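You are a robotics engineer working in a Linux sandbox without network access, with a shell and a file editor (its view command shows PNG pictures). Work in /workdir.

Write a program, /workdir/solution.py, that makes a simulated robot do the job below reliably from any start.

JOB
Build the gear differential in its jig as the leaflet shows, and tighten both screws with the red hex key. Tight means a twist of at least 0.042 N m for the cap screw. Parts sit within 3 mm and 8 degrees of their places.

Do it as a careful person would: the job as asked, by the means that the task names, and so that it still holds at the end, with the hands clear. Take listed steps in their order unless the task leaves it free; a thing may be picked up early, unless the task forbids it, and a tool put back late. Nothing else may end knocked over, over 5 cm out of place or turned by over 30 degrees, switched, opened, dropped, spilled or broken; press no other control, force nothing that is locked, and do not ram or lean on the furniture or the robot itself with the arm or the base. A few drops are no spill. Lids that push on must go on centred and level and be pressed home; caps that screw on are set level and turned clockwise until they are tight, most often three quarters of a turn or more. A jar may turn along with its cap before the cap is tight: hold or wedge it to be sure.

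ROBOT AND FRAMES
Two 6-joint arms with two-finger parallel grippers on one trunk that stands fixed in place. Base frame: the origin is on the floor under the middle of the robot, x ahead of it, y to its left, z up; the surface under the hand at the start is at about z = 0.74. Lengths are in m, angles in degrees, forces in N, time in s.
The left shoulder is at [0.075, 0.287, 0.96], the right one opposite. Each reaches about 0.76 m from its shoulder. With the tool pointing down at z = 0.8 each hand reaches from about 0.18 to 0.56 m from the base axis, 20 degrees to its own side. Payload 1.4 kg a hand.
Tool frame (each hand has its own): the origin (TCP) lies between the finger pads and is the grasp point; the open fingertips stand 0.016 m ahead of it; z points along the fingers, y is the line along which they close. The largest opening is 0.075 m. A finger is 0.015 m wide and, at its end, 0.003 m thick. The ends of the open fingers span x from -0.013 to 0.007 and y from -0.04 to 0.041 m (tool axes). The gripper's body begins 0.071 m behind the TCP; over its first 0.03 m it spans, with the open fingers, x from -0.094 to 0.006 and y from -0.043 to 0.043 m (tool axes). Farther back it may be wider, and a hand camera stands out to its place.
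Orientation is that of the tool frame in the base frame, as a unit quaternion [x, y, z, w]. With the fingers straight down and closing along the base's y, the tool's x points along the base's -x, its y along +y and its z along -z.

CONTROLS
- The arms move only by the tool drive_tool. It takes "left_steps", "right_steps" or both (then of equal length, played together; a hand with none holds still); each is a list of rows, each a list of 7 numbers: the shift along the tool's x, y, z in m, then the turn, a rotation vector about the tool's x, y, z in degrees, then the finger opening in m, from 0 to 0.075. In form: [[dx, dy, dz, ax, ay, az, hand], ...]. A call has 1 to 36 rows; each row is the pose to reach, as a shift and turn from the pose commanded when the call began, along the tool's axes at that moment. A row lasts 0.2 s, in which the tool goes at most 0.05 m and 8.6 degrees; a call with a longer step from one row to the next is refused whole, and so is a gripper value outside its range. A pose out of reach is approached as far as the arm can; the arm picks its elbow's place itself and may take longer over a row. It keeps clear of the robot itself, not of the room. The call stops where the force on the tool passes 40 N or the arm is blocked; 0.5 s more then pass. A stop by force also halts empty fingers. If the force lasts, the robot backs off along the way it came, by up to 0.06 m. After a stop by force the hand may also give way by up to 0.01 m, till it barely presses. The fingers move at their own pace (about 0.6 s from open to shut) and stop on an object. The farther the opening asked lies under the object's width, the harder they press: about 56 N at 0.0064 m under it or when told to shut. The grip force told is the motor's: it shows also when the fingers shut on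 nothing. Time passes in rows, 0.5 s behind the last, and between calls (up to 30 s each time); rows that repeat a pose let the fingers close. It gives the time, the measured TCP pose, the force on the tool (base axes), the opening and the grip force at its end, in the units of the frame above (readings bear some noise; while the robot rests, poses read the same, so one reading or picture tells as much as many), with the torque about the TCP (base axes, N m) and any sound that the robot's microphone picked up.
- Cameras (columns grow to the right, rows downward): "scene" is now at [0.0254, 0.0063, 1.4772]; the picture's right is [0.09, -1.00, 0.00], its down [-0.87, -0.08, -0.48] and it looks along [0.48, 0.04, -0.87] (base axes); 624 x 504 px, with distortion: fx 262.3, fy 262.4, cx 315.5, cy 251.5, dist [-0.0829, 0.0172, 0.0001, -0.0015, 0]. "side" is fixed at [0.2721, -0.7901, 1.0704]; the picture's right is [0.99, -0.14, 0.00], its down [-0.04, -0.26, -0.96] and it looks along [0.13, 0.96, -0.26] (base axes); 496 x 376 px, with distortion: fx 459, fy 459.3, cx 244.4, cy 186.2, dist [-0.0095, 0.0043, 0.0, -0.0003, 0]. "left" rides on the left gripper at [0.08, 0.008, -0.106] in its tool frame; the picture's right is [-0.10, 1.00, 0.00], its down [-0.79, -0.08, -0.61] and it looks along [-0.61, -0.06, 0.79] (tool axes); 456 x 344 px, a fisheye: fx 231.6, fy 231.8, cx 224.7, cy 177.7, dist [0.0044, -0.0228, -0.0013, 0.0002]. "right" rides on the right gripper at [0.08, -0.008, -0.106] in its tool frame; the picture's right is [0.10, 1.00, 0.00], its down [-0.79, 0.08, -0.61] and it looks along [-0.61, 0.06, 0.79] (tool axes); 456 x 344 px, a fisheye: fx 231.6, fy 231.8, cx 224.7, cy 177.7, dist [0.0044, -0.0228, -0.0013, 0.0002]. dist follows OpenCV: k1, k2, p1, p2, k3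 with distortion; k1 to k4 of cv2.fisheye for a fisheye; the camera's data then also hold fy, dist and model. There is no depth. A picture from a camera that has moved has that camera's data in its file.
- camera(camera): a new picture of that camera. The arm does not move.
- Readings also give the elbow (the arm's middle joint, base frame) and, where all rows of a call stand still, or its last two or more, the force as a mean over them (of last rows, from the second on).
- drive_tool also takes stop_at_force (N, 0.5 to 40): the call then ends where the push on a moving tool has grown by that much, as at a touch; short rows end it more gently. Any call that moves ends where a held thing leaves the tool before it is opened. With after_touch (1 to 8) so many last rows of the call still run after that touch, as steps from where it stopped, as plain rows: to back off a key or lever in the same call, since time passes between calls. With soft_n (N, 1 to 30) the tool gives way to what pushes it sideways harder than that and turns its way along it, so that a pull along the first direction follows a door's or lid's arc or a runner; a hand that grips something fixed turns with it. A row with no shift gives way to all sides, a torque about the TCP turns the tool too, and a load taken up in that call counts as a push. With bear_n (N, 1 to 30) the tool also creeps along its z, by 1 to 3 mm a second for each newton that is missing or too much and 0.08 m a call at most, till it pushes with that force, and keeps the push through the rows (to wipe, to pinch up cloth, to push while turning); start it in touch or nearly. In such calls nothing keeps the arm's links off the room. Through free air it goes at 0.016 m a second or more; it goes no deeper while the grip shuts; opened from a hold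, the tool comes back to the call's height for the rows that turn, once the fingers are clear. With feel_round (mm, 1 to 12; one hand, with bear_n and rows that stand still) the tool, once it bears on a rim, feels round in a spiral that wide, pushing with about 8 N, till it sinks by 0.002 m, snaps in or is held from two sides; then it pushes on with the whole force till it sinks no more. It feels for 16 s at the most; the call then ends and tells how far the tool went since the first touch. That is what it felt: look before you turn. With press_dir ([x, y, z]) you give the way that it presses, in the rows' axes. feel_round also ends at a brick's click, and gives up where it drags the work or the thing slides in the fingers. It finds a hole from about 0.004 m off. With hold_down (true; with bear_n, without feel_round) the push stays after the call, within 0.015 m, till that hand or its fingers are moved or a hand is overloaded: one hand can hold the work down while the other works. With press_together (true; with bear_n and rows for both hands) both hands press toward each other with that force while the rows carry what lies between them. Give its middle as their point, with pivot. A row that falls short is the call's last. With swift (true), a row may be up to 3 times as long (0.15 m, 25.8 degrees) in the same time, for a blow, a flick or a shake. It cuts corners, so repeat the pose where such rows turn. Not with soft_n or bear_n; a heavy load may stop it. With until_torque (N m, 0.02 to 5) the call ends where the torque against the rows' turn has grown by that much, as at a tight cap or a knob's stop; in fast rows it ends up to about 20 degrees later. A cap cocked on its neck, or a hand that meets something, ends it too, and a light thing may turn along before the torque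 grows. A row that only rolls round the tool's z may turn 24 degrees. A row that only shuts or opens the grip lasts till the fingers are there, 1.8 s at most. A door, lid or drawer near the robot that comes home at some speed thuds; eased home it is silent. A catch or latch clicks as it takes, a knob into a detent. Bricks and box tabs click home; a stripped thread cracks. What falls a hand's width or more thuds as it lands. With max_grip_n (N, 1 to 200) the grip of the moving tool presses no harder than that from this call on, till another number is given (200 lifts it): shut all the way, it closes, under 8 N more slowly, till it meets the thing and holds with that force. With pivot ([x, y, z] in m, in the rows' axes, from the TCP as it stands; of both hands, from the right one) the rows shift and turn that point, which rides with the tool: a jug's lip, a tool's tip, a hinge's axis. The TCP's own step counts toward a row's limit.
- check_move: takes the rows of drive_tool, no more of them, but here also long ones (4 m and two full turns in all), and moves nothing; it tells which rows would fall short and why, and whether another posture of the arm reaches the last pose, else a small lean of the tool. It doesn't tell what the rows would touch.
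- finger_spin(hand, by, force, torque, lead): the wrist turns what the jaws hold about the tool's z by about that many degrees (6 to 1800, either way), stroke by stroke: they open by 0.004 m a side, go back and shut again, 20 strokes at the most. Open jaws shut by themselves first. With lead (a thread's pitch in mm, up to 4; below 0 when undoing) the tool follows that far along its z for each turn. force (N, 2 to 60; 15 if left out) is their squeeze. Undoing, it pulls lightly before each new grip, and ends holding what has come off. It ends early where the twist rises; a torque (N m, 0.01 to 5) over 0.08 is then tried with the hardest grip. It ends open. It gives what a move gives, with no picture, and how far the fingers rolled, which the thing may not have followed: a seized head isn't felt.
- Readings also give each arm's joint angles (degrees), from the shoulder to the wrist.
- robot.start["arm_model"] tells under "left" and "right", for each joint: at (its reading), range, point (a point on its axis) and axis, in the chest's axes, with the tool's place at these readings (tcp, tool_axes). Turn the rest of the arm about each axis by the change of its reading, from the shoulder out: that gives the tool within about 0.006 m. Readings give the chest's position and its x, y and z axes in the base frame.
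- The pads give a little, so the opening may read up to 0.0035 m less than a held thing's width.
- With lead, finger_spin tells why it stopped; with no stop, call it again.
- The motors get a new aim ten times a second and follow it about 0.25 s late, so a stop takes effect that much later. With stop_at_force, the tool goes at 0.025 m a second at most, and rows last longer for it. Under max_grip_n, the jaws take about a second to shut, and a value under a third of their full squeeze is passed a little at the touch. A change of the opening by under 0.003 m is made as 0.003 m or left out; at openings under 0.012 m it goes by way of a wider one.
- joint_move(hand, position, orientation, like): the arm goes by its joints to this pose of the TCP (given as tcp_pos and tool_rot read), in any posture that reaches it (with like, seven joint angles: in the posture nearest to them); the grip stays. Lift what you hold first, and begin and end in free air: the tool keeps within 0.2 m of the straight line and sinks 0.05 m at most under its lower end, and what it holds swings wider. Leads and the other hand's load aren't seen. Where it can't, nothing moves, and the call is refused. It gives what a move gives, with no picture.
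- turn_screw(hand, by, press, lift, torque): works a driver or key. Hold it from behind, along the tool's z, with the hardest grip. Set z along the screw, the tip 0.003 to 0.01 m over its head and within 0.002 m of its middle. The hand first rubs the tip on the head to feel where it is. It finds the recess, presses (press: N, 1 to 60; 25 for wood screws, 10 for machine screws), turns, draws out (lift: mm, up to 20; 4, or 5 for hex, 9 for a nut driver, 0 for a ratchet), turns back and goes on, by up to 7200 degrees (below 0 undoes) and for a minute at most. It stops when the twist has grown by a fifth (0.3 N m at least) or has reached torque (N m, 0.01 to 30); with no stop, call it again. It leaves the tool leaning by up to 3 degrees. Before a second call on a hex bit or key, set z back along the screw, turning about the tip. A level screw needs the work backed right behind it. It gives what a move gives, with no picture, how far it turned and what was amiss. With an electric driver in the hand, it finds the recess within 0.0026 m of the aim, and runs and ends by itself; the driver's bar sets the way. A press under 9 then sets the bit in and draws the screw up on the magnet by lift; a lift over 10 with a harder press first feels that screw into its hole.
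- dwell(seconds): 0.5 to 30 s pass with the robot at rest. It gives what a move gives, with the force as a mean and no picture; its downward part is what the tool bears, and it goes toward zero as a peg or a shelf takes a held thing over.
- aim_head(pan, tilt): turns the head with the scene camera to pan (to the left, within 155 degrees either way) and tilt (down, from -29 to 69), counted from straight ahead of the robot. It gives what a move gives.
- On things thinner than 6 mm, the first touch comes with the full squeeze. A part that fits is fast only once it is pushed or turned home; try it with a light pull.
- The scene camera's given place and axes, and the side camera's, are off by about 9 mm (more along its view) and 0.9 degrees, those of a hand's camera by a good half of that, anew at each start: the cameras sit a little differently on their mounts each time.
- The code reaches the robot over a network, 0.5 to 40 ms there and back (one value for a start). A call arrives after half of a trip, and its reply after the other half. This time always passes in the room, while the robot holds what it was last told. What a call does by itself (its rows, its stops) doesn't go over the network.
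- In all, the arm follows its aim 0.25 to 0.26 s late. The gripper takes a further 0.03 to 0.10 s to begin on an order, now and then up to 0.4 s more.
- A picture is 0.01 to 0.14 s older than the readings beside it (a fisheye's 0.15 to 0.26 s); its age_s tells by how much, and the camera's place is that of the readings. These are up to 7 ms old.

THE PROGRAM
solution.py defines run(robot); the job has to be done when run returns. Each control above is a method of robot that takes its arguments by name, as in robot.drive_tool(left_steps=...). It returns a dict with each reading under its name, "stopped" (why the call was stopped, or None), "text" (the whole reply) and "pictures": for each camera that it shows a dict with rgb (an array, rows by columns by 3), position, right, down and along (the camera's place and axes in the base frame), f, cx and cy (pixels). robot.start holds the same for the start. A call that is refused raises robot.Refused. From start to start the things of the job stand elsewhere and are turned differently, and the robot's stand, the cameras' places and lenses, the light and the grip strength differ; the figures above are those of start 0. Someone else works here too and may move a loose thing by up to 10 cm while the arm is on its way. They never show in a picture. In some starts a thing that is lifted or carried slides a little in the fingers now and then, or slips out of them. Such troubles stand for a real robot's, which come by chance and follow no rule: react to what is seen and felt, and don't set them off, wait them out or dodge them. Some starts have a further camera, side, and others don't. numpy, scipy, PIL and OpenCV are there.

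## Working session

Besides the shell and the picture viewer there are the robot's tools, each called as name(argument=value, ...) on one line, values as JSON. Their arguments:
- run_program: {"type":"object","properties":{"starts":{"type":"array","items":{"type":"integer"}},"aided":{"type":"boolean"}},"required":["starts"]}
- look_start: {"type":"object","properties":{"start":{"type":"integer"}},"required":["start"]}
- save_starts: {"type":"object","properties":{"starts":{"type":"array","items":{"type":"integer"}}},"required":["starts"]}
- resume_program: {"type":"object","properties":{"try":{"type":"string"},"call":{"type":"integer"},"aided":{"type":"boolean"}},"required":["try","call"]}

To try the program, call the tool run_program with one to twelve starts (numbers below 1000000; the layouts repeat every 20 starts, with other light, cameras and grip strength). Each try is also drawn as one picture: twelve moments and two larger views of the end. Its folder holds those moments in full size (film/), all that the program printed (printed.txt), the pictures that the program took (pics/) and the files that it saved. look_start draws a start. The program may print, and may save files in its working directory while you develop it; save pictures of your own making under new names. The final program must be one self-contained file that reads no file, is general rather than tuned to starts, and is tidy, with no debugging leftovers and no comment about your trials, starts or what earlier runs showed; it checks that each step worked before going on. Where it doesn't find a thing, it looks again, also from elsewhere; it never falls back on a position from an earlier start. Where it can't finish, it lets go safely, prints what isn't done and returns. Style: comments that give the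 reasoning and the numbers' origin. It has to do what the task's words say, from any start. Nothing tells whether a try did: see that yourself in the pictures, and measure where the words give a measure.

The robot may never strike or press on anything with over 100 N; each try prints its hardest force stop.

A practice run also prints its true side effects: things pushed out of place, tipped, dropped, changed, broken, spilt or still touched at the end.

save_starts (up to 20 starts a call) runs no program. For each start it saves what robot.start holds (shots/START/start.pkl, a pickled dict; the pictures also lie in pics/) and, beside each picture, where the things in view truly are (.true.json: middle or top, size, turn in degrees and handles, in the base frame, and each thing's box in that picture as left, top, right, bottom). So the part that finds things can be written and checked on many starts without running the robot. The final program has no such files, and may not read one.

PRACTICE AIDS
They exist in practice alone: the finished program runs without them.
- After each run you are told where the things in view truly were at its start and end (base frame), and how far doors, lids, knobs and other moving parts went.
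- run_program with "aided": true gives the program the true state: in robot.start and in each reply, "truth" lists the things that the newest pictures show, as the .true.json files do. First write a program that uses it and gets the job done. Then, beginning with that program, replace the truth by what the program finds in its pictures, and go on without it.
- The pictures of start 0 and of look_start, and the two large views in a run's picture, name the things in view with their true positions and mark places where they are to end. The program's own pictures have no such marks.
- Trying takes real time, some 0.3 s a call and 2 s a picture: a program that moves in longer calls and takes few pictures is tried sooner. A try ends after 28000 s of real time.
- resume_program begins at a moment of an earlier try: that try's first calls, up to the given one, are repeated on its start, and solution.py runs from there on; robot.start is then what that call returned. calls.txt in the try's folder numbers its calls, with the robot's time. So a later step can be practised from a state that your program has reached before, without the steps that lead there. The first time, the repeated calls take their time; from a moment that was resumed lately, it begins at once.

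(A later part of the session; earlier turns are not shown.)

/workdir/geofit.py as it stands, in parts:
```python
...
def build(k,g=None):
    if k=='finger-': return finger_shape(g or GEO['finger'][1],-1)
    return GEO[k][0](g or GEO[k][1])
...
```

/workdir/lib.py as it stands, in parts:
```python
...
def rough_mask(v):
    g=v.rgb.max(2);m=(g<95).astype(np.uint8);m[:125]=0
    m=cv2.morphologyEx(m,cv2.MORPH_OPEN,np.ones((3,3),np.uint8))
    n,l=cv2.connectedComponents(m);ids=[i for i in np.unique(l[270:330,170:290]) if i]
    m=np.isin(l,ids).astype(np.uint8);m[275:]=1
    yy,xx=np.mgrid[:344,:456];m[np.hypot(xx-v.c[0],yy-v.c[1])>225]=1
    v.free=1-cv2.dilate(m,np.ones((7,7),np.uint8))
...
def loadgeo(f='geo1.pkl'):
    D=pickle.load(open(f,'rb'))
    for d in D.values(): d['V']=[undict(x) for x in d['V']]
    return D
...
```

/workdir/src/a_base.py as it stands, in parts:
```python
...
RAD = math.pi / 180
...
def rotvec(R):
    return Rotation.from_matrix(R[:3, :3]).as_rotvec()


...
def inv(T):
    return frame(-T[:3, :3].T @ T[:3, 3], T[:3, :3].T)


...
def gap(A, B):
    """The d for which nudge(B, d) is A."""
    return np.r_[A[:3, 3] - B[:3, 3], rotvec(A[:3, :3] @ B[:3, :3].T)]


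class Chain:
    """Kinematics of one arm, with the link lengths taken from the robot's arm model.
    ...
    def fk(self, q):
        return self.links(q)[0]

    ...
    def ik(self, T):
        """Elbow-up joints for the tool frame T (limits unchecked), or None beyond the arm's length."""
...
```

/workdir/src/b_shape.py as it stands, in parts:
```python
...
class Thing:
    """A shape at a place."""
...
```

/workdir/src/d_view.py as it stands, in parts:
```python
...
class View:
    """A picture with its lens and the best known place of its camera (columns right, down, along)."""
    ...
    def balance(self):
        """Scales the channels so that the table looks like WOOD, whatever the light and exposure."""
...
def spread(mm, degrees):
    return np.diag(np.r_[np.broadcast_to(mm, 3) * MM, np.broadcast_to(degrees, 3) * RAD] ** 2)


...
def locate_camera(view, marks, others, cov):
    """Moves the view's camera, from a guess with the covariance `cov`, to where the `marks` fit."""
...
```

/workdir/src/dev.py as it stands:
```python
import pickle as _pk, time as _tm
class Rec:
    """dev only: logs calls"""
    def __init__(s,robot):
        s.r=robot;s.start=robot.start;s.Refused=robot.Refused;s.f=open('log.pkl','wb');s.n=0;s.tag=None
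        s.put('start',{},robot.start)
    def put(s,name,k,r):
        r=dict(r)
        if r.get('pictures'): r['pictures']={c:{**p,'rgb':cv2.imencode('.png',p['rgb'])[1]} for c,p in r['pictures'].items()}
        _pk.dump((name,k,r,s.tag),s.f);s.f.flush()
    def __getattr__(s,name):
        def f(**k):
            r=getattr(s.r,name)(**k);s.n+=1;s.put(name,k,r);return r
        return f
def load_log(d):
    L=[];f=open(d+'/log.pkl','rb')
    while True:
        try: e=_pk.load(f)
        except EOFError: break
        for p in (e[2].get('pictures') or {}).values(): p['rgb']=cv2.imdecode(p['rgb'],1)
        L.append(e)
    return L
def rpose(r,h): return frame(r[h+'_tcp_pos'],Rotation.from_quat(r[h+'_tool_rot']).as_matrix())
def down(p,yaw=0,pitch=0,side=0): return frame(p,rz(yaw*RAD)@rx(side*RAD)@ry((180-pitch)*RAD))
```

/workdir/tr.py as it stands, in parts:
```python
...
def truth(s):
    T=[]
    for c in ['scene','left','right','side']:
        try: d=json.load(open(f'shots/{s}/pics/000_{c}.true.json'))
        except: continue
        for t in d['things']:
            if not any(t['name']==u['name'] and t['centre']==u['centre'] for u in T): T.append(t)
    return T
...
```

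View /workdir/start0/pics/000_scene.png

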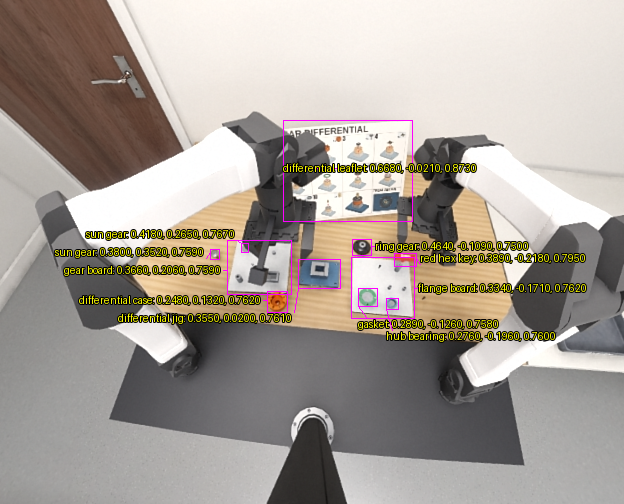

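```bash
cd /workdir && cat lib.py geofit.py mont.py tr.py t4.py t5.py exp2.py; cat geo.json | python3 -c "
import json,sys
g=json.load(sys.stdin)
for k,v in g.items(): print(k,{a:round(b,1) for a,b in v.items()})"; ls runs view
```

```text
import glob,os
for _f in sorted(glob.glob('/workdir/src/[a-z]_*.py'))+['/workdir/src/dev.py']: exec(compile(open(_f).read(),_f,'exec'))
from mont import mont
np.set_printoptions(precision=3,suppress=True,linewidth=160)
def pics(d):
    L=load_log(d);out=[];last=None
    for name,k,r,tag in L:
        if 'left_tcp_pos' in r: last=r
        if name=='camera':
            c=k['camera'];out.append((c,r['pictures'][c],last,tag,r.get('truth')))
    return L[0][2],out
def bgr(p): return p['rgb'][:,:,::-1].copy()
def overlay(v,things,others=(),k=2,box=None,meas=False):
    im=v.rgb[:,:,::-1].copy()
    x0,y0,x1,y1=box if box is not None else (0,0,im.shape[1],im.shape[0])
    M=np.array([[k,0,-k*x0+(k-1)/2],[0,k,-k*y0+(k-1)/2]],float)
    im=cv2.warpAffine(im,M,(int((x1-x0)*k),int((y1-y0)*k)),flags=cv2.INTER_CUBIC)
    for t in things:
        e=Edges(v,t,list(others)+list(things),most=3000)
        for p,n in zip(e.px@M[:,:2].T+M[:,2],e.n):
            d=np.array([n[1],-n[0]])*1.2
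            cv2.line(im,tuple(np.int32((p-d)*16)),tuple(np.int32((p+d)*16)),(255,0,255),1,cv2.LINE_AA,4)
    return im
def around(v,p,r):
    c=v.project(np.array(p,float));w=r/norm(p-v.T[:3,3])*v.f[0];return (c[0]-w,c[1]-w,c[0]+w,c[1]+w)
def crop(v,things,p,r,size=300,others=()):
    b=around(v,p,r);return cv2.resize(overlay(v,things,others,size/(b[2]-b[0]),b),(size,size))
def tpose(t,z=None): return frame([*t['centre'][:2],TABLE if z is None else z],rz((t['yaw']+90)*RAD))
def rough_mask(v):
    g=v.rgb.max(2);m=(g<95).astype(np.uint8);m[:125]=0
    m=cv2.morphologyEx(m,cv2.MORPH_OPEN,np.ones((3,3),np.uint8))
    n,l=cv2.connectedComponents(m);ids=[i for i in np.unique(l[270:330,170:290]) if i]
    m=np.isin(l,ids).astype(np.uint8);m[275:]=1
    yy,xx=np.mgrid[:344,:456];m[np.hypot(xx-v.c[0],yy-v.c[1])>225]=1
    v.free=1-cv2.dilate(m,np.ones((7,7),np.uint8))
import pickle
def undict(d):
    v=object.__new__(View);v.__dict__.update(d);return v
def loadgeo(f='geo1.pkl'):
    D=pickle.load(open(f,'rb'))
    for d in D.values(): d['V']=[undict(x) for x in d['V']]
    return D
def savegeo(D,f):
    pickle.dump({k:{**d,'V':[{**v.__dict__,'cache':{},'own':[]} for v in d['V']]} for k,d in D.items()},open(f,'wb'))
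def best_views(V,p,n):
    c=[v for v in V if v.a>0.55 and v.usable(v.project(p+np.array([[0,0,0],[.015,0,0],[-.015,0,0],[0,.015,0],[0,-.015,0]]))).all()]
    return sorted(c,key=lambda v:norm(v.T[:3,3]-p))[:n]
from lib import *
import json
if os.path.exists('geo.json'):
    for k,v in json.load(open('geo.json')).items():
        if k in GEO: GEO[k][1].update({a:b for a,b in v.items() if a in GEO[k][1]})
def savepar(): json.dump({k:{a:round(float(b),3) for a,b in v[1].items()} for k,v in GEO.items()},open('geo.json','w'))
def build(k,g=None):
    if k=='finger-': return finger_shape(g or GEO['finger'][1],-1)
    return GEO[k][0](g or GEO[k][1])
def morph(a,b,p):
    if isinstance(a,Cone):
        l=apply(inv(a.T),p);f=((l[:,2]-a.z[0])/(a.z[1]-a.z[0]))[:,None]
        return apply(b.T,unit(l*[1,1,0])*(b.r[0]+f*(b.r[1]-b.r[0]))+Z*(b.z[0]+f*(b.z[1]-b.z[0])))
    E=np.array(Block.EDGES);A=a.v[E[:,0]];B=a.v[E[:,1]]-A
    f=(((p[:,None]-A)*B).sum(2)/(B*B).sum(1)).clip(0,1);i=norm(A+f[...,None]*B-p[:,None],axis=2).argmin(1)
    f=f[np.arange(len(p)),i][:,None];return b.v[E[i,0]]*(1-f)+b.v[E[i,1]]*f
def bundle(obs,free,priors,reach=2,sig=2.0,bias=True):
    """obs: (view,thing,geo key,others,camkey,posekey); free: {geo key:[params]}; priors {key:(cov,getter,setter,guess)}"""
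    idx={};n=0
    for k in priors: idx[k]=n;n+=6
    for k,ps in free.items():
        for p in ps: idx[(k,p)]=n;n+=1
    nb=n;n+=1
    S={};rows=[]
    for v,t,k,others,ck,pk in obs:
        gk=k.rstrip('-')
        if k not in S: S[k]=(build(k),{p:build(k,{**GEO[gk][1],p:GEO[gk][1][p]+0.01}) for p in free.get(gk,[])})
        t.shape=S[k][0]
    for v,t,k,others,ck,pk in obs:
        gk=k.rstrip('-')
        e=Edges(v,t,others)
        if len(e.px)<4: continue
        r,w=e.measure(reach);cols=[];J=[]
        nm=lambda c:np.einsum('ni,nij->nj',e.n,e.motion(c))
        if ck is not None: cols+=range(idx[ck],idx[ck]+6);J.append(-nm(v.T[:3,3]))
        if pk is not None: cols+=range(idx[pk],idx[pk]+6);J.append(nm(t.T[:3,3]))
        g=nm(np.zeros(3))[:,:3]@t.T[:3,:3];l=apply(inv(t.T),e.pts)
        for p,s2 in S[k][1].items():
            d=np.zeros_like(l)
            for o in np.unique(e.owner):
                m=e.owner==o;a=t.shape.pieces[o];d[m]=(morph(a,s2.pieces[o],l[m])-morph(a,a,l[m]))/0.01
            cols.append(idx[(gk,p)]);J.append((g*d).sum(1)[:,None])
        cols.append(nb);J.append((e.step.sum(1)*e.size/200)[:,None]*bias)
        rows.append((np.array(cols),np.hstack(J),r,w))
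    info=np.eye(n)/sig**2;pull=np.zeros(n)
    for k,(cov,get,put,guess) in priors.items():
        i=idx[k];info[i:i+6,i:i+6]=np.linalg.inv(cov);pull[i:i+6]=gap(guess,get())
    d=np.zeros(n)
    for sc in(reach,reach*.6,.7,.5,.5):
        H=info.copy();b=info@pull
        for c,J,r,w in rows:
            k=w/(1+((r-J@d[c])/sc)**2)**2/.36;H[np.ix_(c,c)]+=J.T@(J*k[:,None]);b[c]+=J.T@(k*r)
        d=np.linalg.solve(H,b)
    for k,(cov,get,put,guess) in priors.items(): put(nudge(get(),d[idx[k]:idx[k]+6]))
    for k,ps in free.items():
        for p in ps: GEO[k][1][p]+=d[idx[(k,p)]]
    sd=np.sqrt(np.diag(np.linalg.inv(H)))
    res=np.concatenate([np.abs(r-J@d[c])[w>.3] for c,J,r,w in rows])
    return {k:' '.join('%s=%.2f(%.2f)'%(p,GEO[k][1][p],sd[idx[(k,p)]]) for p in ps) for k,ps in free.items()},np.median(res),d[nb]
def var(o,cov,guess=None):
    return (cov,lambda:o.T,lambda T:setattr(o,'T',T),o.T.copy() if guess is None else guess)
import sys,cv2,numpy as np,os
def mont(files,dst,k=1.5,cols=3,box=None):
    T=[]
    for f in files:
        im=cv2.imread(f) if isinstance(f,str) else f
        if box: im=im[box[1]:box[3],box[0]:box[2]]
        im=cv2.resize(im,None,fx=k,fy=k,interpolation=cv2.INTER_CUBIC)
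        if isinstance(f,str): cv2.putText(im,os.path.basename(f)[:-4],(3,14),0,0.5,(255,0,255),1)
        T.append(im)
    H=max(t.shape[0] for t in T);W=max(t.shape[1] for t in T)
    T=[np.pad(t,((0,H-t.shape[0]),(0,W-t.shape[1]),(0,0))) for t in T]
    cols=min(cols,len(T))
    while len(T)%cols: T.append(np.zeros_like(T[0]))
    cv2.imwrite(dst,np.vstack([np.hstack(T[i:i+cols]) for i in range(0,len(T),cols)]))
if __name__=='__main__':
    mont(sys.argv[4:],sys.argv[1],float(sys.argv[2]),int(sys.argv[3]))
import json,glob,numpy as np,pickle
def truth(s):
    T=[]
    for c in ['scene','left','right','side']:
        try: d=json.load(open(f'shots/{s}/pics/000_{c}.true.json'))
        except: continue
        for t in d['things']:
            if not any(t['name']==u['name'] and t['centre']==u['centre'] for u in T): T.append(t)
    return T
if __name__=='__main__':
  from collections import defaultdict
  D=defaultdict(list)
  for s in range(20):
    for t in truth(s): D[t['name']].append((s,t))
  for n,l in D.items():
    print('==',n, set(tuple(t['size']) for s,t in l))
    print('; '.join('%d:(%d,%d,%d) y%d t%d'%(s,*[round(1000*x) for x in t['centre']],t['yaw'],t['tilt']) for s,t in l))
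  for s in range(20):
    d=pickle.load(open(f'shots/{s}/start.pkl','rb'))
    print(s,d['left_tcp_pos'],d['right_tcp_pos'],d['chest position'],d['head pan, tilt'],{c:(p['rgb'].shape[:2],p['f']) for c,p in d['pictures'].items()})
from geofit import *
D=loadgeo();obs=[];pri={}
TOOL=down([0,0,1.0])
def eye_nom(v,r,h): return inv(rpose(r,h))@v.told
groups=[]
for run,d in D.items():
    for h in('left','right'): groups.append([(v,v.r[h+'_opening']) for v in d['V'] if v.tag==(h,"fingers") and v.r[h+"_opening"]>0.005]+[(v,v.r[h+'_opening']) for v in d['V'] if v.hand==h][8:20:3]);groups[-1]=(h,groups[-1])
for s in range(20):
    st=pickle.load(open(f'shots/{s}/start.pkl','rb'))
    for h in('left','right'):
        v=View(st['pictures'][h]);v.r=st;v.balance();groups.append((h,[(v,st[h+'_opening'])]))
nom={h:nudge(eye_nom(g[0][0],g[0][0].r,h),np.mean([gap(eye_nom(gg[0][0],gg[0][0].r,h),eye_nom(g[0][0],g[0][0].r,h)) for hh,gg in groups if hh==h],0)) for h,g in groups[:2]}
print(nom)
class G:
    def __init__(s,vs,T): s.vs=vs;s.set(T)
    def set(s,T):
        s.T=T
        for v in s.vs: v.T=T
GS=[]
for j,(h,g) in enumerate(groups):
    gg=G([v for v,_ in g],TOOL@nom[h]);GS.append(gg)
    F=lambda op:[Thing('f+',build('finger'),TOOL@frame([0,op/2,0])),Thing('f-',build('finger-'),TOOL@frame([0,-op/2,0]))]
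    for v,op in g:
        v.free[:]=1;v.free[245:]=0;f=F(op);v.f2=f
        obs+=[(v,f[0],'finger',f,j,None),(v,f[1],'finger-',f,j,None)]
    v,op=g[-1];a,_=locate_camera(v,v.f2,v.f2,spread(6,.6));gg.set(v.T)
    pri[j]=(spread(6,.4),(lambda gg=gg:gg.T),gg.set,TOOL@nom[h])
free={'finger':[p for p in GEO['finger'][1] if p not in('z0','i0','z3','b3','f3')]}
for reach in(6,5,4,3,2,2,2,2,2,2,2,2):
    out,res,b=bundle(obs,free,pri,reach,sig=3,bias=False)
print(out);savepar()
E=np.array([gap(inv(nom[h])@inv(TOOL)@gg.T,np.eye(4))*[1e3,1e3,1e3,57.3,57.3,57.3] for (h,g),gg in zip(groups,GS)])
print(E[:4]);print(E.mean(0),E.std(0))
mont([overlay(v,v.f2,k=2.5,box=(70,130,390,260)) for v,_ in groups[2][1][:4]+groups[3][1][3:5]],'view/b.png',1,2)
from geofit import *
from scipy.optimize import least_squares
D=loadgeo('geo3.pkl')
for run,d in D.items():
  for h in('left','right'):
    V=[v for v in d['V'] if v.hand==h and v.tag[1]!='fingers'];C=Chain(d['st'],h)
    E0=inv(rpose(V[0].r,h))@V[0].told
    E0=nudge(E0,np.mean([gap(inv(rpose(v.r,h))@v.told,E0) for v in V],0))
    Q=np.array([C.ik(v.told@inv(E0)) for v in V]);Qr=np.array([C.joints(v.r[h+'_joint angles']) for v in V])
    if run=='006_start7': print(E0.round(4),'q mismatch',((Q-Qr)/RAD).std(0),((Q-Qr)/RAD).mean(0))
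    def pred(x,q,mode):
        T,p,a=C.links(q)
        dq=x[:6].copy()
        if mode>=1:
            dq[1]+=x[18]*math.sin(q[1])+x[19]*math.sin(q[1]+q[2]-C.crank);dq[2]+=x[20]*math.sin(q[1]+q[2]-C.crank);dq[3]+=x[21]*math.sin(q[1:4].sum());dq[4]+=x[22]*math.sin(q[4])
        if mode>=2: dq+=x[23:29]*(q-Q.mean(0))
        T=C.fk(q+dq)
        return frame(C.base)@nudge(np.eye(4),x[6:12])@frame(-C.base)@T@nudge(E0,x[12:18])
    for mode in(0,1,2):
        sg=np.r_[[.04]*6,[.01]*3,[.005]*3,[.007]*3,[.007]*3,[.05]*5,[.03]*6]
        f=lambda x:np.r_[np.concatenate([gap(v.T,pred(x,q,mode))/([.001]*3+[.004]*3) for v,q in zip(V,Q)]),x/sg]
        s=least_squares(f,np.zeros(29),loss='soft_l1');x=s.x
        R=np.array([gap(v.T,pred(x,q,mode)) for v,q in zip(V,Q)])*[1e3,1e3,1e3,57.3,57.3,57.3]
        print(run,h,mode,'rms',R.std(0).round(2))
        if mode!=0: print('   dq',(x[:6]/RAD).round(1),'base',(x[6:9]*1e3).round(1),(x[9:12]/RAD).round(1),'eye',(x[12:15]*1e3).round(1),(x[15:18]/RAD).round(1),'sag',(x[18:23]/RAD).round(1),'gain',x[23:].round(3) if mode==2 else '')
HP=np.array([[x,y,z] for x,z in((0.007,0.016),(-0.013,0.016),(-0.094,-0.071),(0.1,-0.09),(0.1,-0.12),(-0.04,-0.03),(0.006,-0.04)) for y in(-0.05,0,0.05)])
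def run(robot):
    np.set_printoptions(precision=3,suppress=True,linewidth=150)
    robot=Rec(robot);C={h:Chain(robot.start,h) for h in('left','right')}
    rng=np.random.default_rng(1)
    tr=robot.start['truth']
    def get(n): return [np.array(t['centre']) for t in tr if t['name']==n]
    key=get('red hex key')[0]
    def jm(h,T):
        try: return robot.joint_move(hand=h,position=T[:3,3].tolist(),orientation=Rotation.from_matrix(T[:3,:3]).as_quat().tolist(),like=C[h].reading(C[h].ik(T)))
        except robot.Refused as e: print('refused',e)
    def view(h,p,dist,wide):
        for i in range(3000):
            R=down([0,0,0],rng.uniform(-90,90),rng.uniform(-25,35)*wide,rng.uniform(-45,45)*wide)[:3,:3]
            a=rng.uniform(15,35)*RAD;d=R@np.array([-math.sin(a),rng.uniform(-.1,.1),math.cos(a)])
            T=frame(p-d*dist*(1+i/4000)-R@np.array([0.08,0,-0.106]),R);P=apply(T,HP)
            q=C[h].ik(T)
            if q is None or (q<C[h].lo+.06).any() or (q>C[h].hi-.06).any() or q[2]<.6: continue
            if P[:,2].min()<0.815 or P[:,0].max()>0.56 or P[:,0].min()<0.2: continue
            if (norm(P[:,:2]-key[:2],axis=1)<0.09)[P[:,2]<0.875].any(): continue
            return T
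    park={'left':down([0.25,0.5,1.0]),'right':down([0.25,-0.5,1.0])}
    for h in park: jm(h,park[h])
    for h,names in(('left',['differential jig','gear board','differential case','planet cross','sun gear','drive cup']),('right',['differential jig','flange board','gasket','ring gear','hub bearing','cap screw','red hex key'])):
        for op in(0.05,0.03,0.012,0.0,0.075):
            robot.drive_tool(**{h+'_steps':[[0,0,0,0,0,0,op]]});robot.tag=(h,'fingers');robot.camera(camera=h)
        for n in names:
            for p in get(n):
                big='board' in n or 'jig' in n
                for k in range(7 if big else 3):
                    T=view(h,p,(0.17+0.015*k) if big else 0.15,1)
                    if T is None: continue
                    U=T.copy();U[2,3]+=0.06
                    if C[h].ik(U) is None: continue
                    if jm(h,U) is None: continue
                    jm(h,T);robot.tag=(h,n);robot.camera(camera=h);jm(h,U)
        jm(h,park[h])
jig {'h0': 15.2, 'h1': 42.7, 'wx': 83.0, 'wy': 118.8, 'tx': 42.9, 'ty': 50.6, 'px': 20.2, 'py': 28.3}
gear board {'t': 7.7, 'w': 179.2, 'cx': -42.2, 'cy': -42.1, 'ch': 22.9, 'cwx': 31.3, 'cwy': 39.4, 'cpx': 20.4, 'cpy': 28.7, 'sx': -55.3, 'sy': 55.0, 'sh': 38.6, 'sr': 8.4, 'si': 4.5, 'px': 42.0, 'py': -38.1, 'ph': 19.4, 'pr': 5.5, 'ux': -0.0, 'uy': 25.0, 'uh': 13.0, 'ur': 3.6}
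flange board {'t': 7.8, 'w': 178.7, 'kx': 54.8, 'ky': -48.0, 'kh': 43.4, 'kr': 7.9, 'ki': 2.2, 'ax': -8.2, 'ay': -22.0, 'ah': 22.5, 'ar': 4.8, 'ai': 2.4, 'bx': -8.2, 'by': -66.0, 'bh': 22.7, 'br': 4.7, 'bi': 2.4, 'gr': 21.4, 'gh': 19.3, 'gi': 15.6, 'br0': 13.4, 'bh0': 19.1, 'bi0': 8.6}
case {'b': 15.6, 'bx': 20.0, 'by': 28.0, 'top': 38.3, 'r': 27.0, 'fl': 19.5, 'ri': 17.5, 'rh': 3.4, 'sl': 29.5, 'sr': 25.4, 'sw': 5.2, 'hr': 2.4, 'pc': 22.3, 'dz': 44.0, 'dr': 1.7}
sun {'rs': 3.9, 'z0': 29.8, 'z1': 34.1, 'z2': 38.0, 'r': 14.0, 'rt': 7.1}
cross {'ch': 3.6, 'c': 9.9, 'L': 24.5, 'rp': 2.0, 'g0': 8.3, 'g1': 13.9, 'r0': 3.1, 'r1': 6.9}
gasket {'r': 27.1, 'ri': 17.3, 'pc': 22.4, 'hr0': 2.0, 'hr90': 2.0}
ring {'t': 7.2, 'r': 28.8, 'z1': 9.9, 'r1': 17.0, 'r2': 12.0, 'z2': 21.0, 'rh': 9.7, 'ri': 4.4, 'pc': 22.5, 'hr0': 2.0, 'hr90': 2.1}
bearing {'h': 8.0, 'r': 15.8, 'rc': 14.9, 'rd': 11.7, 'ri': 10.6}
cup {'h': 22.0, 'r': 8.0, 'z': 8.7, 'ri': 5.0, 'zs': 17.9, 'w': 4.9}
screw {'z': 14.6, 'h': 18.0, 'rs': 2.0, 'r': 3.1}
key {'z0': 65.0, 'z1': 78.4, 'z2': 94.0, 'rs': 1.8, 'rn': 5.8, 'wx': 12.8, 'wy': 53.9}
finger {'z0': 16.0, 'z1': -10.3, 'z2': -48.3, 'z3': -54.0, 'f0': 9.6, 'f1': 9.4, 'f2': 9.7, 'f3': 5.3, 'b0': -2.4, 'b1': -25.6, 'b2': -59.2, 'b3': -75.0, 'i0': 0.0, 'i1': 0.8, 'i2': 3.6, 'i3': 3.8, 'o0': 2.7, 'o1': 7.6, 'o2': 23.0, 'o3': 26.6}
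runs:
002_start4
003_start0
004_start0
005_start7
006_start10
006_start7

view:
a.png
b.png
m0.png
m1.png
m2.png
```

```bash
cd /workdir && cat exp1.py t1.py t2.py; cat runs/005_start7/calls.txt | head -20; ls runs/005_start7
```

```text
def run(robot):
    np.set_printoptions(precision=2,suppress=True,linewidth=150)
    robot=Rec(robot);C={h:Chain(robot.start,h) for h in('left','right')}
    cmd={}
    def jm(h,T):
        t0=_tm.time()
        r=robot.joint_move(hand=h,position=T[:3,3].tolist(),orientation=Rotation.from_matrix(T[:3,:3]).as_quat().tolist())
        cmd[h]=T;print('jm',r['t'],_tm.time()-t0,(C[h].joints(r[h+'_joint angles'])-C[h].ik(T))/RAD,r['stopped']);return r
    def go(h,q,hold=0):
        T=C[h].fk(q);D=inv(cmd[h])@T;rv=rotvec(D)/RAD
        n=int(max(norm(D[:3,3])/0.02,norm(rv)/5))+1
        rows=[[*(D[:3,3]*min(1,(i+1)/n)),*(rv*min(1,(i+1)/n)),0.075] for i in range(n+hold)]
        robot.tag=q.copy()
        r=robot.drive_tool(**{h+'_steps':np.array(rows).tolist()});cmd[h]=T
        return r
    jm('left',down([0.3,0.4,0.96]))
    h='right';T=down([0.355,0.02,0.86],20);q0=C[h].ik(T);print(q0/RAD)
    r=jm(h,T);print(r['text'])
    r=robot.check_move(right_steps=[[0,0,0,0,0,0,0.075],[-0.3,0,0,0,0,0,0.075]]);print(r)
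    for j in range(6):
        print('joint',j)
        for d in (4,4.3,4.3,3.5,3,2.5,2,1.5,1,0.5,0,-0.3,-4,-3,-2,-1,0):
            q=q0.copy();q[j]+=d*RAD
            r=go(h,q);qm=C[h].joints(r[h+'_joint angles'])
            print(d,(qm-q)/RAD,(C[h].ik(rpose(r,h))-q0)/RAD,r[h+'_ft_force'])
            if d in(4,2,0,-4,-2): robot.camera(camera=h)
    for i in range(3):
        jm(h,nudge(T,np.array([0.003*i,0,0,0,0,0])))
from lib import *
import time
st,P=pics('runs/006_start7')
tr={t['name']:t for t in st['truth']}
W=[Thing(n,GEO[n][0](GEO[n][1]),tpose(tr[m])) for n,m in(('jig','differential jig'),('gear board',)*2,('flange board',)*2)]
ims=[]
for i in [5,6,8,14,16,40,46,48,50]:
    v=View(P[i][1]);rough_mask(v);v.balance();t0=time.time()
    a,cov=locate_camera(v,W,W,spread(7,2.5))
    print(i,round(a,2),gap(v.T,v.told)*[1e3,1e3,1e3,57,57,57],time.time()-t0)
    ims.append(overlay(v,W,k=1.4,box=(0,0,456,280)))
mont(ims,'view/a.png',1,3)
from lib import *
import pickle
D={}
for run in('006_start7','006_start10'):
    st,P=pics('runs/'+run)
    tr={t['name']:t for t in st['truth']}
    W=[Thing(n,GEO[n][0](GEO[n][1]),tpose(tr[m])) for n,m in(('jig','differential jig'),('gear board',)*2,('flange board',)*2)]
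    V=[]
    for c,p,r,tag,_ in P:
        v=View(p);rough_mask(v);v.balance()
        v.a,cov=locate_camera(v,W,W,spread(10,2.5));v.cache={};v.tag=tag;v.r=r;v.hand=c;V.append(v)
    print(np.round([v.a for v in V],2))
    D[run]=dict(st=st,V=[v.__dict__ for v in V],W={t.name:t.T for t in W})
pickle.dump(D,open('geo1.pkl','wb'))
1 1.4 s joint_move
2 2.5 s joint_move
3 2.6 s check_move
4 3.5 s drive_tool
5 3.6 s camera
6 4.4 s drive_tool
7 5.2 s drive_tool
8 5.9 s drive_tool
9 6.7 s drive_tool
10 7.4 s drive_tool
11 8.2 s drive_tool
12 8.2 s camera
13 8.9 s drive_tool
14 9.7 s drive_tool
15 10.4 s drive_tool
16 11.2 s drive_tool
17 11.2 s camera
18 12.0 s drive_tool
19 12.9 s drive_tool
20 13.0 s camera
calls.txt
film
film.png
log.pkl
pics
printed.txt
solution.py
```

```bash
cd /workdir && cat > t6.py <<'E'
from geofit import *
L=load_log('runs/005_start7');st=L[0][2];C=Chain(st,'right')
jig=[t for t in truth7 if t['name']=='differential jig'][0] if 0 else None
from tr import truth
tr={t['name']:t for t in truth(7)}
D=loadgeo('geo3.pkl')['006_start7'];print(D.keys())
W=[Thing(n,build(n),D['W'][n]) for n in('jig','gear board','flange board')]
out=[];last=None
for name,k,r,tag in L:
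    if 'left_tcp_pos' in r: last=r
    if name=='camera':
        v=View(r['pictures']['right']);rough_mask(v);v.balance()
        a,cov=locate_camera(v,W,W,spread(10,2.5));a,cov=locate_camera(v,W,W,spread(2,.5))
        E0=inv(rpose(last,'right'))@v.told
        out.append((a,v.T,v.told,tag,C.ik(rpose(last,'right')),np.sqrt(np.diag(cov))))
S=[1e3,1e3,1e3,57.3,57.3,57.3]
q0=out[4][3]
print(out[0][5]*S)
for a,T,told,qc,qm,_ in out:
    g=gap(T,told)
    qt=C.ik(T@inv(E0))
    print('%.2f'%a,((qc-q0)/RAD).round(1),((qm-qc)/RAD).round(1),(g*S).round(2))
E
python3 t6.py; grep -v '^{' runs/005_start7/printed.txt | sed -n 10,70p | cut -c1-130
```

```text
dict_keys(['st', 'V', 'W', 'parts'])
[0.21  0.143 0.121 0.027 0.056 0.02 ]
0.86 [6. 0. 0. 0. 0. 0.] [-0.3 -0.6  0.6 -0.4 -0.6 -0.5] [ 2.08  5.07 -7.8  -0.86 -2.66 -1.09]
0.85 [4. 0. 0. 0. 0. 0.] [ 0.4 -0.6  0.6 -0.4 -0.6 -0.4] [-7.33 11.19 -7.59 -0.95 -2.6   0.71]
0.85 [2. 0. 0. 0. 0. 0.] [ 0.3 -0.6  0.6 -0.5 -0.5 -0.3] [-7.26 11.48 -7.61 -1.03 -2.57  0.72]
0.85 [-2.  0.  0.  0.  0.  0.] [ 0.1 -0.3  0.1 -0.1 -0.5 -0.3] [-10.95  15.08  -7.53  -1.1   -2.57   1.6 ]
0.86 [0. 0. 0. 0. 0. 0.] [-0.4 -0.4  0.2 -0.2 -0.5 -0.3] [-0.66  6.34 -7.77 -1.08 -2.58 -0.51]
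0.86 [2. 0. 0. 0. 0. 0.] [-0.3 -0.6  0.6 -0.4 -0.4 -0.3] [-0.76  6.24 -7.66 -1.04 -2.63 -0.6 ]
0.85 [2. 4. 0. 0. 0. 0.] [-0.2 -1.6  0.4 -0.3 -0.4 -0.3] [-3.76  8.95 -0.77 -0.14 -3.47  0.16]
0.85 [2. 2. 0. 0. 0. 0.] [-0.2  0.4  0.5 -0.3 -0.4 -0.3] [-3.93  8.74 -8.52 -1.   -2.63  0.21]
0.85 [2. 0. 0. 0. 0. 0.] [-0.2  2.3 -0.1  0.1 -0.5 -0.4] [ -4.42   8.3  -10.59  -1.22  -2.44   0.21]
0.86 [ 2. -4.  0.  0.  0.  0.] [-0.2  1.8 -0.1 -0.1 -0.5 -0.3] [ -3.86   9.34 -13.54  -1.75  -1.88   0.03]
0.86 [ 2. -2.  0.  0.  0.  0.] [-0.2 -0.1 -0.2  0.  -0.5 -0.4] [-4.17  9.18 -7.4  -1.05 -2.56  0.  ]
0.86 [2. 0. 0. 0. 0. 0.] [-0.2 -1.5 -0.2  0.  -0.5 -0.4] [-4.14  9.15 -4.35 -0.7  -2.91  0.03]
0.85 [2. 0. 4. 0. 0. 0.] [-0.2 -1.2 -0.9 -0.  -0.5 -0.2] [-1.88 11.04 -4.11 -0.12 -3.47  0.13]
0.85 [2. 0. 2. 0. 0. 0.] [-0.2 -0.9  0.5  0.1 -0.5 -0.2] [-4.31  8.21 -8.65 -1.18 -2.45  0.2 ]
0.85 [2. 0. 0. 0. 0. 0.] [-0.2 -0.9  0.9 -0.  -0.4 -0.2] [-5.09  8.72 -8.28 -1.2  -2.44  0.16]
0.87 [ 2.  0. -4.  0.  0.  0.] [-0.2 -0.9  0.3 -0.  -0.5 -0.3] [ -6.95   7.12 -10.04  -1.89  -1.75   0.  ]
0.87 [ 2.  0. -2.  0.  0.  0.] [-0.2 -0.9 -0.4  0.  -0.5 -0.3] [-4.37  9.37 -7.11 -1.   -2.6  -0.01]
0.86 [2. 0. 0. 0. 0. 0.] [-0.2 -0.9 -0.9  0.  -0.5 -0.4] [-3.53 10.07 -6.58 -0.77 -2.82  0.05]
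0.86 [2. 0. 0. 4. 0. 0.] [-0.2 -1.  -0.3 -1.4 -0.4 -0.3] [ -0.72  12.59 -10.6    0.44  -4.03   0.1 ]
0.85 [2. 0. 0. 2. 0. 0.] [-0.2 -0.9 -0.4  1.  -0.5 -0.4] [-5.33  7.88 -6.41 -1.46 -2.21  0.2 ]
0.86 [2. 0. 0. 0. 0. 0.] [-0.1 -0.7 -0.4  1.  -0.3 -0.2] [-5.15  8.28 -6.69 -1.35 -2.28  0.15]
0.87 [ 2.  0.  0. -4.  0.  0.] [-0.1 -0.7 -0.5  1.7 -0.5 -0.3] [-7.78  5.79 -3.69 -2.45 -1.21  0.03]
0.87 [ 2.  0.  0. -2.  0.  0.] [-0.1 -0.6 -0.  -0.8 -0.4 -0.2] [-3.88  9.58 -7.46 -0.88 -2.71 -0.02]
0.86 [2. 0. 0. 0. 0. 0.] [-0.2 -0.6 -0.1 -0.9 -0.4 -0.3] [-3.8  10.12 -8.24 -0.76 -2.85  0.09]
0.86 [2. 0. 0. 0. 4. 0.] [-0.1 -0.7  0.1 -0.6 -1.5 -0.3] [-5.07 10.88 -6.54  0.43 -1.54  0.11]
0.87 [2. 0. 0. 0. 2. 0.] [-0.1 -0.7  0.  -0.1  0.8 -0.3] [-4.1   8.57 -7.94 -1.18 -2.87  0.12]
0.86 [2. 0. 0. 0. 0. 0.] [-0.1 -0.7  0.  -0.   0.9 -0.3] [-3.88  8.85 -7.75 -1.26 -2.88  0.09]
0.85 [ 2.  0.  0.  0. -4.  0.] [-0.1 -0.6 -0.1  0.1  1.5 -0.3] [-2.94  8.04 -9.2  -2.29 -3.9   0.08]
0.85 [ 2.  0.  0.  0. -2.  0.] [-0.1 -0.6 -0.2  0.1 -0.9 -0.3] [-4.65  9.36 -7.3  -1.04 -2.58  0.13]
0.86 [2. 0. 0. 0. 0. 0.] [-0.2 -0.6 -0.2  0.1 -1.1 -0.3] [-4.9   9.7  -7.44 -0.77 -2.36  0.19]
0.86 [2. 0. 0. 0. 0. 4.] [-0.2 -0.7  0.1 -0.  -0.9 -1.4] [-3.36  5.81 -7.79 -0.98 -2.58  1.92]
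0.86 [2. 0. 0. 0. 0. 2.] [-0.1 -0.5 -0.3  0.2 -0.4  0.7] [-4.33 10.07 -7.71 -0.91 -2.52 -0.22]
0.86 [2. 0. 0. 0. 0. 0.] [-0.2 -0.5 -0.2  0.2 -0.5  0.6] [-4.99  9.97 -7.6  -1.02 -2.58 -0.09]
0.86 [ 2.  0.  0.  0.  0. -4.] [-0.1 -0.6 -0.   0.1 -0.5  1.3] [-5.82 12.   -7.44 -1.04 -2.55 -1.33]
0.86 [ 2.  0.  0.  0.  0. -2.] [-0.1 -0.5 -0.2  0.2 -0.4 -1. ] [-4.15  8.59 -7.19 -1.1  -2.52  0.5 ]
0.86 [2. 0. 0. 0. 0. 0.] [-0.1 -0.5 -0.2  0.3 -0.4 -0.8] [-3.98  8.01 -7.63 -1.08 -2.56  0.71]
left_grip_force: 0.1
left_joint angles: [-19.3, 7.5, 0.0, 101.6, 71.4, 90.2, -19.0]
left_elbow: [0.1111, 0.318, 1.222]
right_tcp_pos: [0.3467, 0.0207, 0.8585]
right_tool_rot: [-0.19, 0.982, 0.001, -0.007]
right_ft_force: [-3.4, -1.5, -1.9]
right_wrist_torque: [-0.07, -0.01, 0.05]
right_opening: 0.0749
right_grip_force: 0.0
right_joint angles: [45.6, 50.0, 0.0, 60.9, 69.7, 89.4, 23.7]
right_elbow: [0.2152, -0.1412, 1.13]
chest position: [0.0, -0.0, 0.96]
chest axes: [[1.0, 0.0001, 0.0], [-0.0001, 1.0, -0.0001], [0.0, 0.0001, 1.0]]
head pan, tilt: [6.7, 65.9]
joint 0
4 [-0.28 -0.69  0.72 -0.43 -0.6  -0.48] [ 3.73 -0.64  0.63 -0.4  -0.55 -0.5 ] [-1.7, -1.5, -1.0]
4.3 [-0.28 -0.69  0.72 -0.43 -0.5  -0.38] [ 4.   -0.78  0.84 -0.56 -0.48 -0.35] [-0.3, -1.7, 0.0]
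4.3 [-0.28 -0.69  0.72 -0.53 -0.6  -0.38] [ 4.   -0.69  0.66 -0.47 -0.48 -0.38] [-0.5, -1.0, -0.1]
3.5 [ 0.22 -0.59  0.62 -0.33 -0.5  -0.38] [ 3.72 -0.61  0.62 -0.36 -0.46 -0.4 ] [-2.0, -1.4, -0.9]
3 [ 0.22 -0.59  0.62 -0.43 -0.6  -0.38] [ 3.26 -0.6   0.54 -0.35 -0.55 -0.28] [0.0, 0.0, 0.5]
2.5 [ 0.32 -0.59  0.62 -0.43 -0.6  -0.38] [ 2.76 -0.78  0.86 -0.65 -0.58 -0.3 ] [-0.7, 0.4, 0.3]
2 [ 0.42 -0.59  0.62 -0.43 -0.6  -0.38] [ 2.37 -0.6   0.57 -0.37 -0.56 -0.36] [0.5, -0.8, -0.9]
1.5 [ 0.22 -0.59  0.52 -0.43 -0.6  -0.38] [ 1.75 -0.68  0.71 -0.52 -0.49 -0.4 ] [0.1, -0.8, -0.2]
1 [ 0.32 -0.59  0.52 -0.43 -0.5  -0.38] [ 1.29 -0.72  0.8  -0.58 -0.49 -0.27] [0.6, 0.2, -0.8]
0.5 [ 0.22 -0.59  0.52 -0.43 -0.5  -0.38] [ 0.76 -0.63  0.65 -0.51 -0.5  -0.33] [0.1, -0.4, -0.1]
0 [ 0.32 -0.49  0.52 -0.33 -0.5  -0.28] [ 0.34 -0.62  0.63 -0.5  -0.5  -0.28] [0.2, -1.1, 0.0]
-0.3 [ 0.32 -0.49  0.52 -0.33 -0.5  -0.28] [ 0.01 -0.55  0.51 -0.38 -0.41 -0.27] [0.1, 0.1, 0.9]
-4 [ 0.12 -0.39  0.32 -0.23 -0.5  -0.28] [-3.88 -0.29  0.11 -0.13 -0.48 -0.31] [-0.9, -0.8, -0.2]
-3 [-0.48 -0.39  0.32 -0.23 -0.5  -0.28] [-3.5  -0.34  0.19 -0.16 -0.48 -0.29] [-0.5, -0.8, 0.5]
-2 [-0.38 -0.39  0.32 -0.33 -0.5  -0.28] [-2.38 -0.36  0.23 -0.18 -0.48 -0.32] [-1.3, -0.9, -0.8]
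-1 [-0.38 -0.49  0.42 -0.33 -0.5  -0.28] [-1.42 -0.6   0.59 -0.47 -0.51 -0.31] [-1.4, -0.5, 0.7]
0 [-0.38 -0.49  0.42 -0.33 -0.5  -0.28] [-0.31 -0.59  0.6  -0.43 -0.41 -0.34] [-1.5, -1.0, -0.7]
joint 1
4 [-0.28 -1.59  0.52 -0.33 -0.5  -0.28] [-0.24  2.44  0.44 -0.25 -0.42 -0.29] [0.2, -0.4, -0.3]
4.3 [-0.28 -1.79  0.52 -0.33 -0.4  -0.28] [-0.27  2.48  0.48 -0.24 -0.49 -0.34] [-1.5, -1.1, 1.4]
4.3 [-0.28 -1.79  0.52 -0.33 -0.4  -0.28] [-0.27  2.49  0.5  -0.26 -0.49 -0.34] [0.2, -0.4, -0.2]
3.5 [-0.28 -0.99  0.52 -0.23 -0.4  -0.28] [-0.23  2.51  0.47 -0.18 -0.4  -0.3 ] [-1.0, -1.5, -0.3]
3 [-0.28 -0.49  0.52 -0.23 -0.5  -0.28] [-0.26  2.48  0.47 -0.22 -0.49 -0.32] [-1.0, -0.5, -0.7]
2.5 [-0.18  0.01  0.42 -0.13 -0.4  -0.28] [-0.22  2.5   0.39 -0.1  -0.39 -0.4 ] [-1.2, -1.9, -0.7]
2 [-0.18  0.41  0.42 -0.23 -0.4  -0.28] [-0.22  2.4   0.5  -0.26 -0.42 -0.29] [0.6, -0.3, -0.5]
1.5 [-0.18  0.91  0.42 -0.13 -0.5  -0.28] [-0.2   2.45  0.43 -0.15 -0.49 -0.38] [0.0, -0.1, -2.0]
1 [-0.18  1.41  0.42 -0.13 -0.5  -0.28] [-0.19  2.33  0.55 -0.25 -0.42 -0.37] [0.3, 0.2, -1.8]
0.5 [-0.18  1.81  0.42 -0.23 -0.5  -0.28] [-0.2   2.26  0.47 -0.26 -0.45 -0.38] [1.3, 1.3, -1.1]
0 [-0.18  2.31 -0.08  0.07 -0.5  -0.28] [-0.22  2.28 -0.06  0.09 -0.48 -0.39] [-0.6, -1.4, -1.8]
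-0.3 [-0.18  2.31 -0.18  0.07 -0.5  -0.28] [-0.19  2.14 -0.31  0.23 -0.45 -0.37] [-0.1, 0.1, -0.7]
-4 [-0.28  1.81 -0.18 -0.03 -0.5  -0.28] [-0.25 -2.24 -0.09 -0.13 -0.53 -0.27] [-1.1, -0.2, -0.4]
-3 [-0.28  0.81 -0.08 -0.13 -0.5  -0.28] [-0.23 -2.24 -0.05 -0.16 -0.53 -0.39] [1.1, 1.5, 0.0]
-2 [-0.28 -0.19 -0.18 -0.03 -0.5  -0.28] [-0.23 -2.1  -0.23  0.03 -0.51 -0.39] [0.4, -0.1, -0.7]
-1 [-0.18 -1.09 -0.08 -0.13 -0.5  -0.28] [-0.22 -2.07 -0.23  0.   -0.5  -0.38] [1.0, 0.8, 0.9]
0 [-0.18 -1.59 -0.08 -0.03 -0.5  -0.28] [-0.22 -1.52 -0.23  0.03 -0.48 -0.36] [1.0, -0.1, 0.7]
joint 2
4 [-0.18 -1.09 -0.98  0.07 -0.5  -0.38] [-0.21 -1.17  3.07 -0.01 -0.48 -0.25] [-0.6, -0.4, 0.7]
4.3 [-0.18 -1.09 -0.18 -0.03 -0.4  -0.38] [-0.16 -1.07  4.05  0.07 -0.43 -0.34] [-0.6, -1.1, 0.6]
4.3 [-0.18 -0.99 -0.18  0.07 -0.4  -0.28] [-0.18 -1.1   4.3  -0.07 -0.5  -0.36] [-1.5, -1.7, 0.7]
3.5 [-0.18 -0.99  0.62 -0.03 -0.4  -0.28] [-0.19 -1.    4.13  0.01 -0.5  -0.37] [-1.1, -2.3, 0.2]
3 [-0.18 -0.99  1.02  0.07 -0.4  -0.28] [-0.16 -0.95  3.99  0.1  -0.5  -0.34] [-1.6, -2.8, -0.3]
2.5 [-0.18 -0.99  1.02  0.07 -0.5  -0.28] [-0.14 -0.94  3.41  0.07 -0.36 -0.31] [-2.9, -2.8, -1.0]
2 [-0.18 -0.89  0.62  0.07 -0.5  -0.28] [-0.19 -0.9   2.54  0.1  -0.51 -0.23] [-2.3, -2.6, -1.2]
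1.5 [-0.18 -0.89  0.82  0.07 -0.4  -0.28] [-0.17 -0.89  2.25  0.13 -0.47 -0.35] [-3.0, -3.0, -0.7]
1 [-0.18 -0.89  0.82 -0.03 -0.5  -0.28] [-0.16 -0.85  1.68  0.14 -0.4  -0.32] [-2.1, -2.9, -0.6]
0.5 [-0.18 -0.89  1.02 -0.03 -0.5  -0.28] [-0.25 -1.06  1.72 -0.16 -0.48 -0.29] [-2.6, -1.6, 0.4]
```

```bash
cd /workdir && cat > exp3.py <<'E'
def run(robot):
    np.set_printoptions(precision=2,suppress=True,linewidth=150)
    robot=Rec(robot);C={h:Chain(robot.start,h) for h in('left','right')}
    cmd={}
    def jm(h,T):
        r=robot.joint_move(hand=h,position=T[:3,3].tolist(),orientation=Rotation.from_matrix(T[:3,:3]).as_quat().tolist())
        cmd[h]=T;return r
    def play(h,qs):
        rows=[]
        for q in qs:
            D=inv(cmd[h])@C[h].fk(q);rows.append([*D[:3,3],*(rotvec(D)/RAD),0.075])
        robot.tag=('play',qs[-1].copy())
        r=robot.drive_tool(**{h+'_steps':np.array(rows).tolist()});cmd[h]=C[h].fk(qs[-1])
        return C[h].ik(rpose(r,h)),r
    jm('left',down([0.3,0.4,0.96]))
    h='right';T=down([0.355,0.02,0.86],20);q0=C[h].ik(T);jm(h,T)
    E=np.eye(6)*RAD
    for j in range(6):
        for d in(4,0):
            q,r=play(h,[q0+E[j]*d])
            robot.tag=('settle',j,d,0);robot.camera(camera=h)
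            for i,s in enumerate((0.5,2)):
                robot.dwell(seconds=s);robot.tag=('settle',j,d,i+1);robot.camera(camera=h)
    band=np.array([.3,2,.9,1.2,.9,.7])*RAD
    rng=np.random.default_rng(0)
    for amp,n,rep in((2,10,1),(1.6,10,1),(1.6,20,1),(1.5,8,2),(2.5,20,1)):
        print('dither',amp,n,rep)
        for i in range(6):
            qt=q0+rng.uniform(-2,2,6)*RAD
            qs=[qt+band*(0.6+(amp-0.6)*(1-k/n))*(-1)**k*np.array([1,1,-1,1,1,1]) for k in range(n) for _ in range(rep)]
            q,r=play(h,[qt]+qs+[qt,qt])
            print((q-qt)/RAD,gap(C[h].fk(q),C[h].fk(qt))[:3]*1e3)
            if i<2: robot.tag=('dither',);robot.camera(camera=h)
    for j in range(6):
        print('pulses',j)
        q,r=play(h,[q0,q0]);qc=q.copy();q,r=play(h,[qc,qc])
        out=[]
        for a in(1.0,1.2,1.4,1.6,1.8,2.0,2.3):
            o=[]
            for s in(1,1,-1,-1):
                qc=q.copy();p=qc.copy();p[j]+=s*a*band[j]
                q2,r=play(h,[qc,p,qc,qc]);o.append((q2-q)[j]/RAD);q=q2
            print(a,np.array(o))
E
cat src/a_base.py src/dev.py exp3.py > solution.py
```

```text
(no output)
```

run_program(starts=[7])

```text
start 7: the program crashed; ended at 57 s after 75 calls; force stops 0; side effects: none; picture: runs/007_start7/film.png
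truly, at the start (base frame, m): differential case middle [0.239, 0.197, 0.764], turned -162.0 degrees; sun gear middle [0.373, 0.369, 0.759], turned -118.0 degrees; planet cross middle [0.395, 0.163, 0.757], turned -175.0 degrees; sun gear middle [0.41, 0.285, 0.767], turned -90.0 degrees; gasket middle [0.333, -0.148, 0.758], turned -90.0 degrees; ring gear middle [0.459, -0.157, 0.758], turned 7.0 degrees; hub bearing middle [0.32, -0.218, 0.76], turned -90.0 degrees; drive cup middle [0.319, 0.217, 0.759], turned 0.0 degrees; cap screw middle [0.246, -0.165, 0.749], turned -29.0 degrees; cap screw middle [0.323, -0.339, 0.749], turned -88.0 degrees; red hex key middle [0.433, -0.241, 0.795], turned -90.0 degrees; flange board middle [0.378, -0.193, 0.762], turned -90.0 degrees; gear board middle [0.355, 0.23, 0.759], turned -90.0 degrees; differential jig middle [0.355, 0.02, 0.761], turned -90.0 degrees; differential leaflet middle [0.657, 0.118, 0.873], turned -100.0 degrees
truly, at the end (base frame, m): differential case middle [0.239, 0.197, 0.764], turned -162.0 degrees; sun gear middle [0.373, 0.369, 0.759], turned -118.0 degrees; planet cross middle [0.395, 0.163, 0.757], turned -175.0 degrees; sun gear middle [0.41, 0.285, 0.767], turned -90.0 degrees; gasket middle [0.333, -0.148, 0.758], turned -90.0 degrees; ring gear middle [0.459, -0.157, 0.758], turned 7.0 degrees; hub bearing middle [0.32, -0.218, 0.76], turned -90.0 degrees; drive cup middle [0.319, 0.217, 0.759], turned 0.0 degrees; cap screw middle [0.246, -0.165, 0.749], turned -29.0 degrees; cap screw middle [0.323, -0.339, 0.749], turned -88.0 degrees; differential jig middle [0.355, 0.02, 0.761], turned -90.0 degrees; gear board middle [0.355, 0.23, 0.759], turned -90.0 degrees; flange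 board middle [0.378, -0.193, 0.762], turned -90.0 degrees; red hex key middle [0.433, -0.241, 0.795], turned -90.0 degrees; differential leaflet middle [0.657, 0.118, 0.873], turned -100.0 degrees
dither 2 10 1
Traceback (most recent call last):
  File "solution.py", line 191, in run
    q,r=play(h,[qt]+qs+[qt,qt])
        ~~~~^^^^^^^^^^^^^^^^^^^
  File "solution.py", line 173, in play
    r=robot.drive_tool(**{h+'_steps':np.array(rows).tolist()});cmd[h]=C[h].fk(qs[-1])
  File "solution.py", line 149, in f
    r=getattr(s.r,name)(**k);s.n+=1;s.put(name,k,r);return r
Refused: row 3 steps farther than a row can; nothing moved
```

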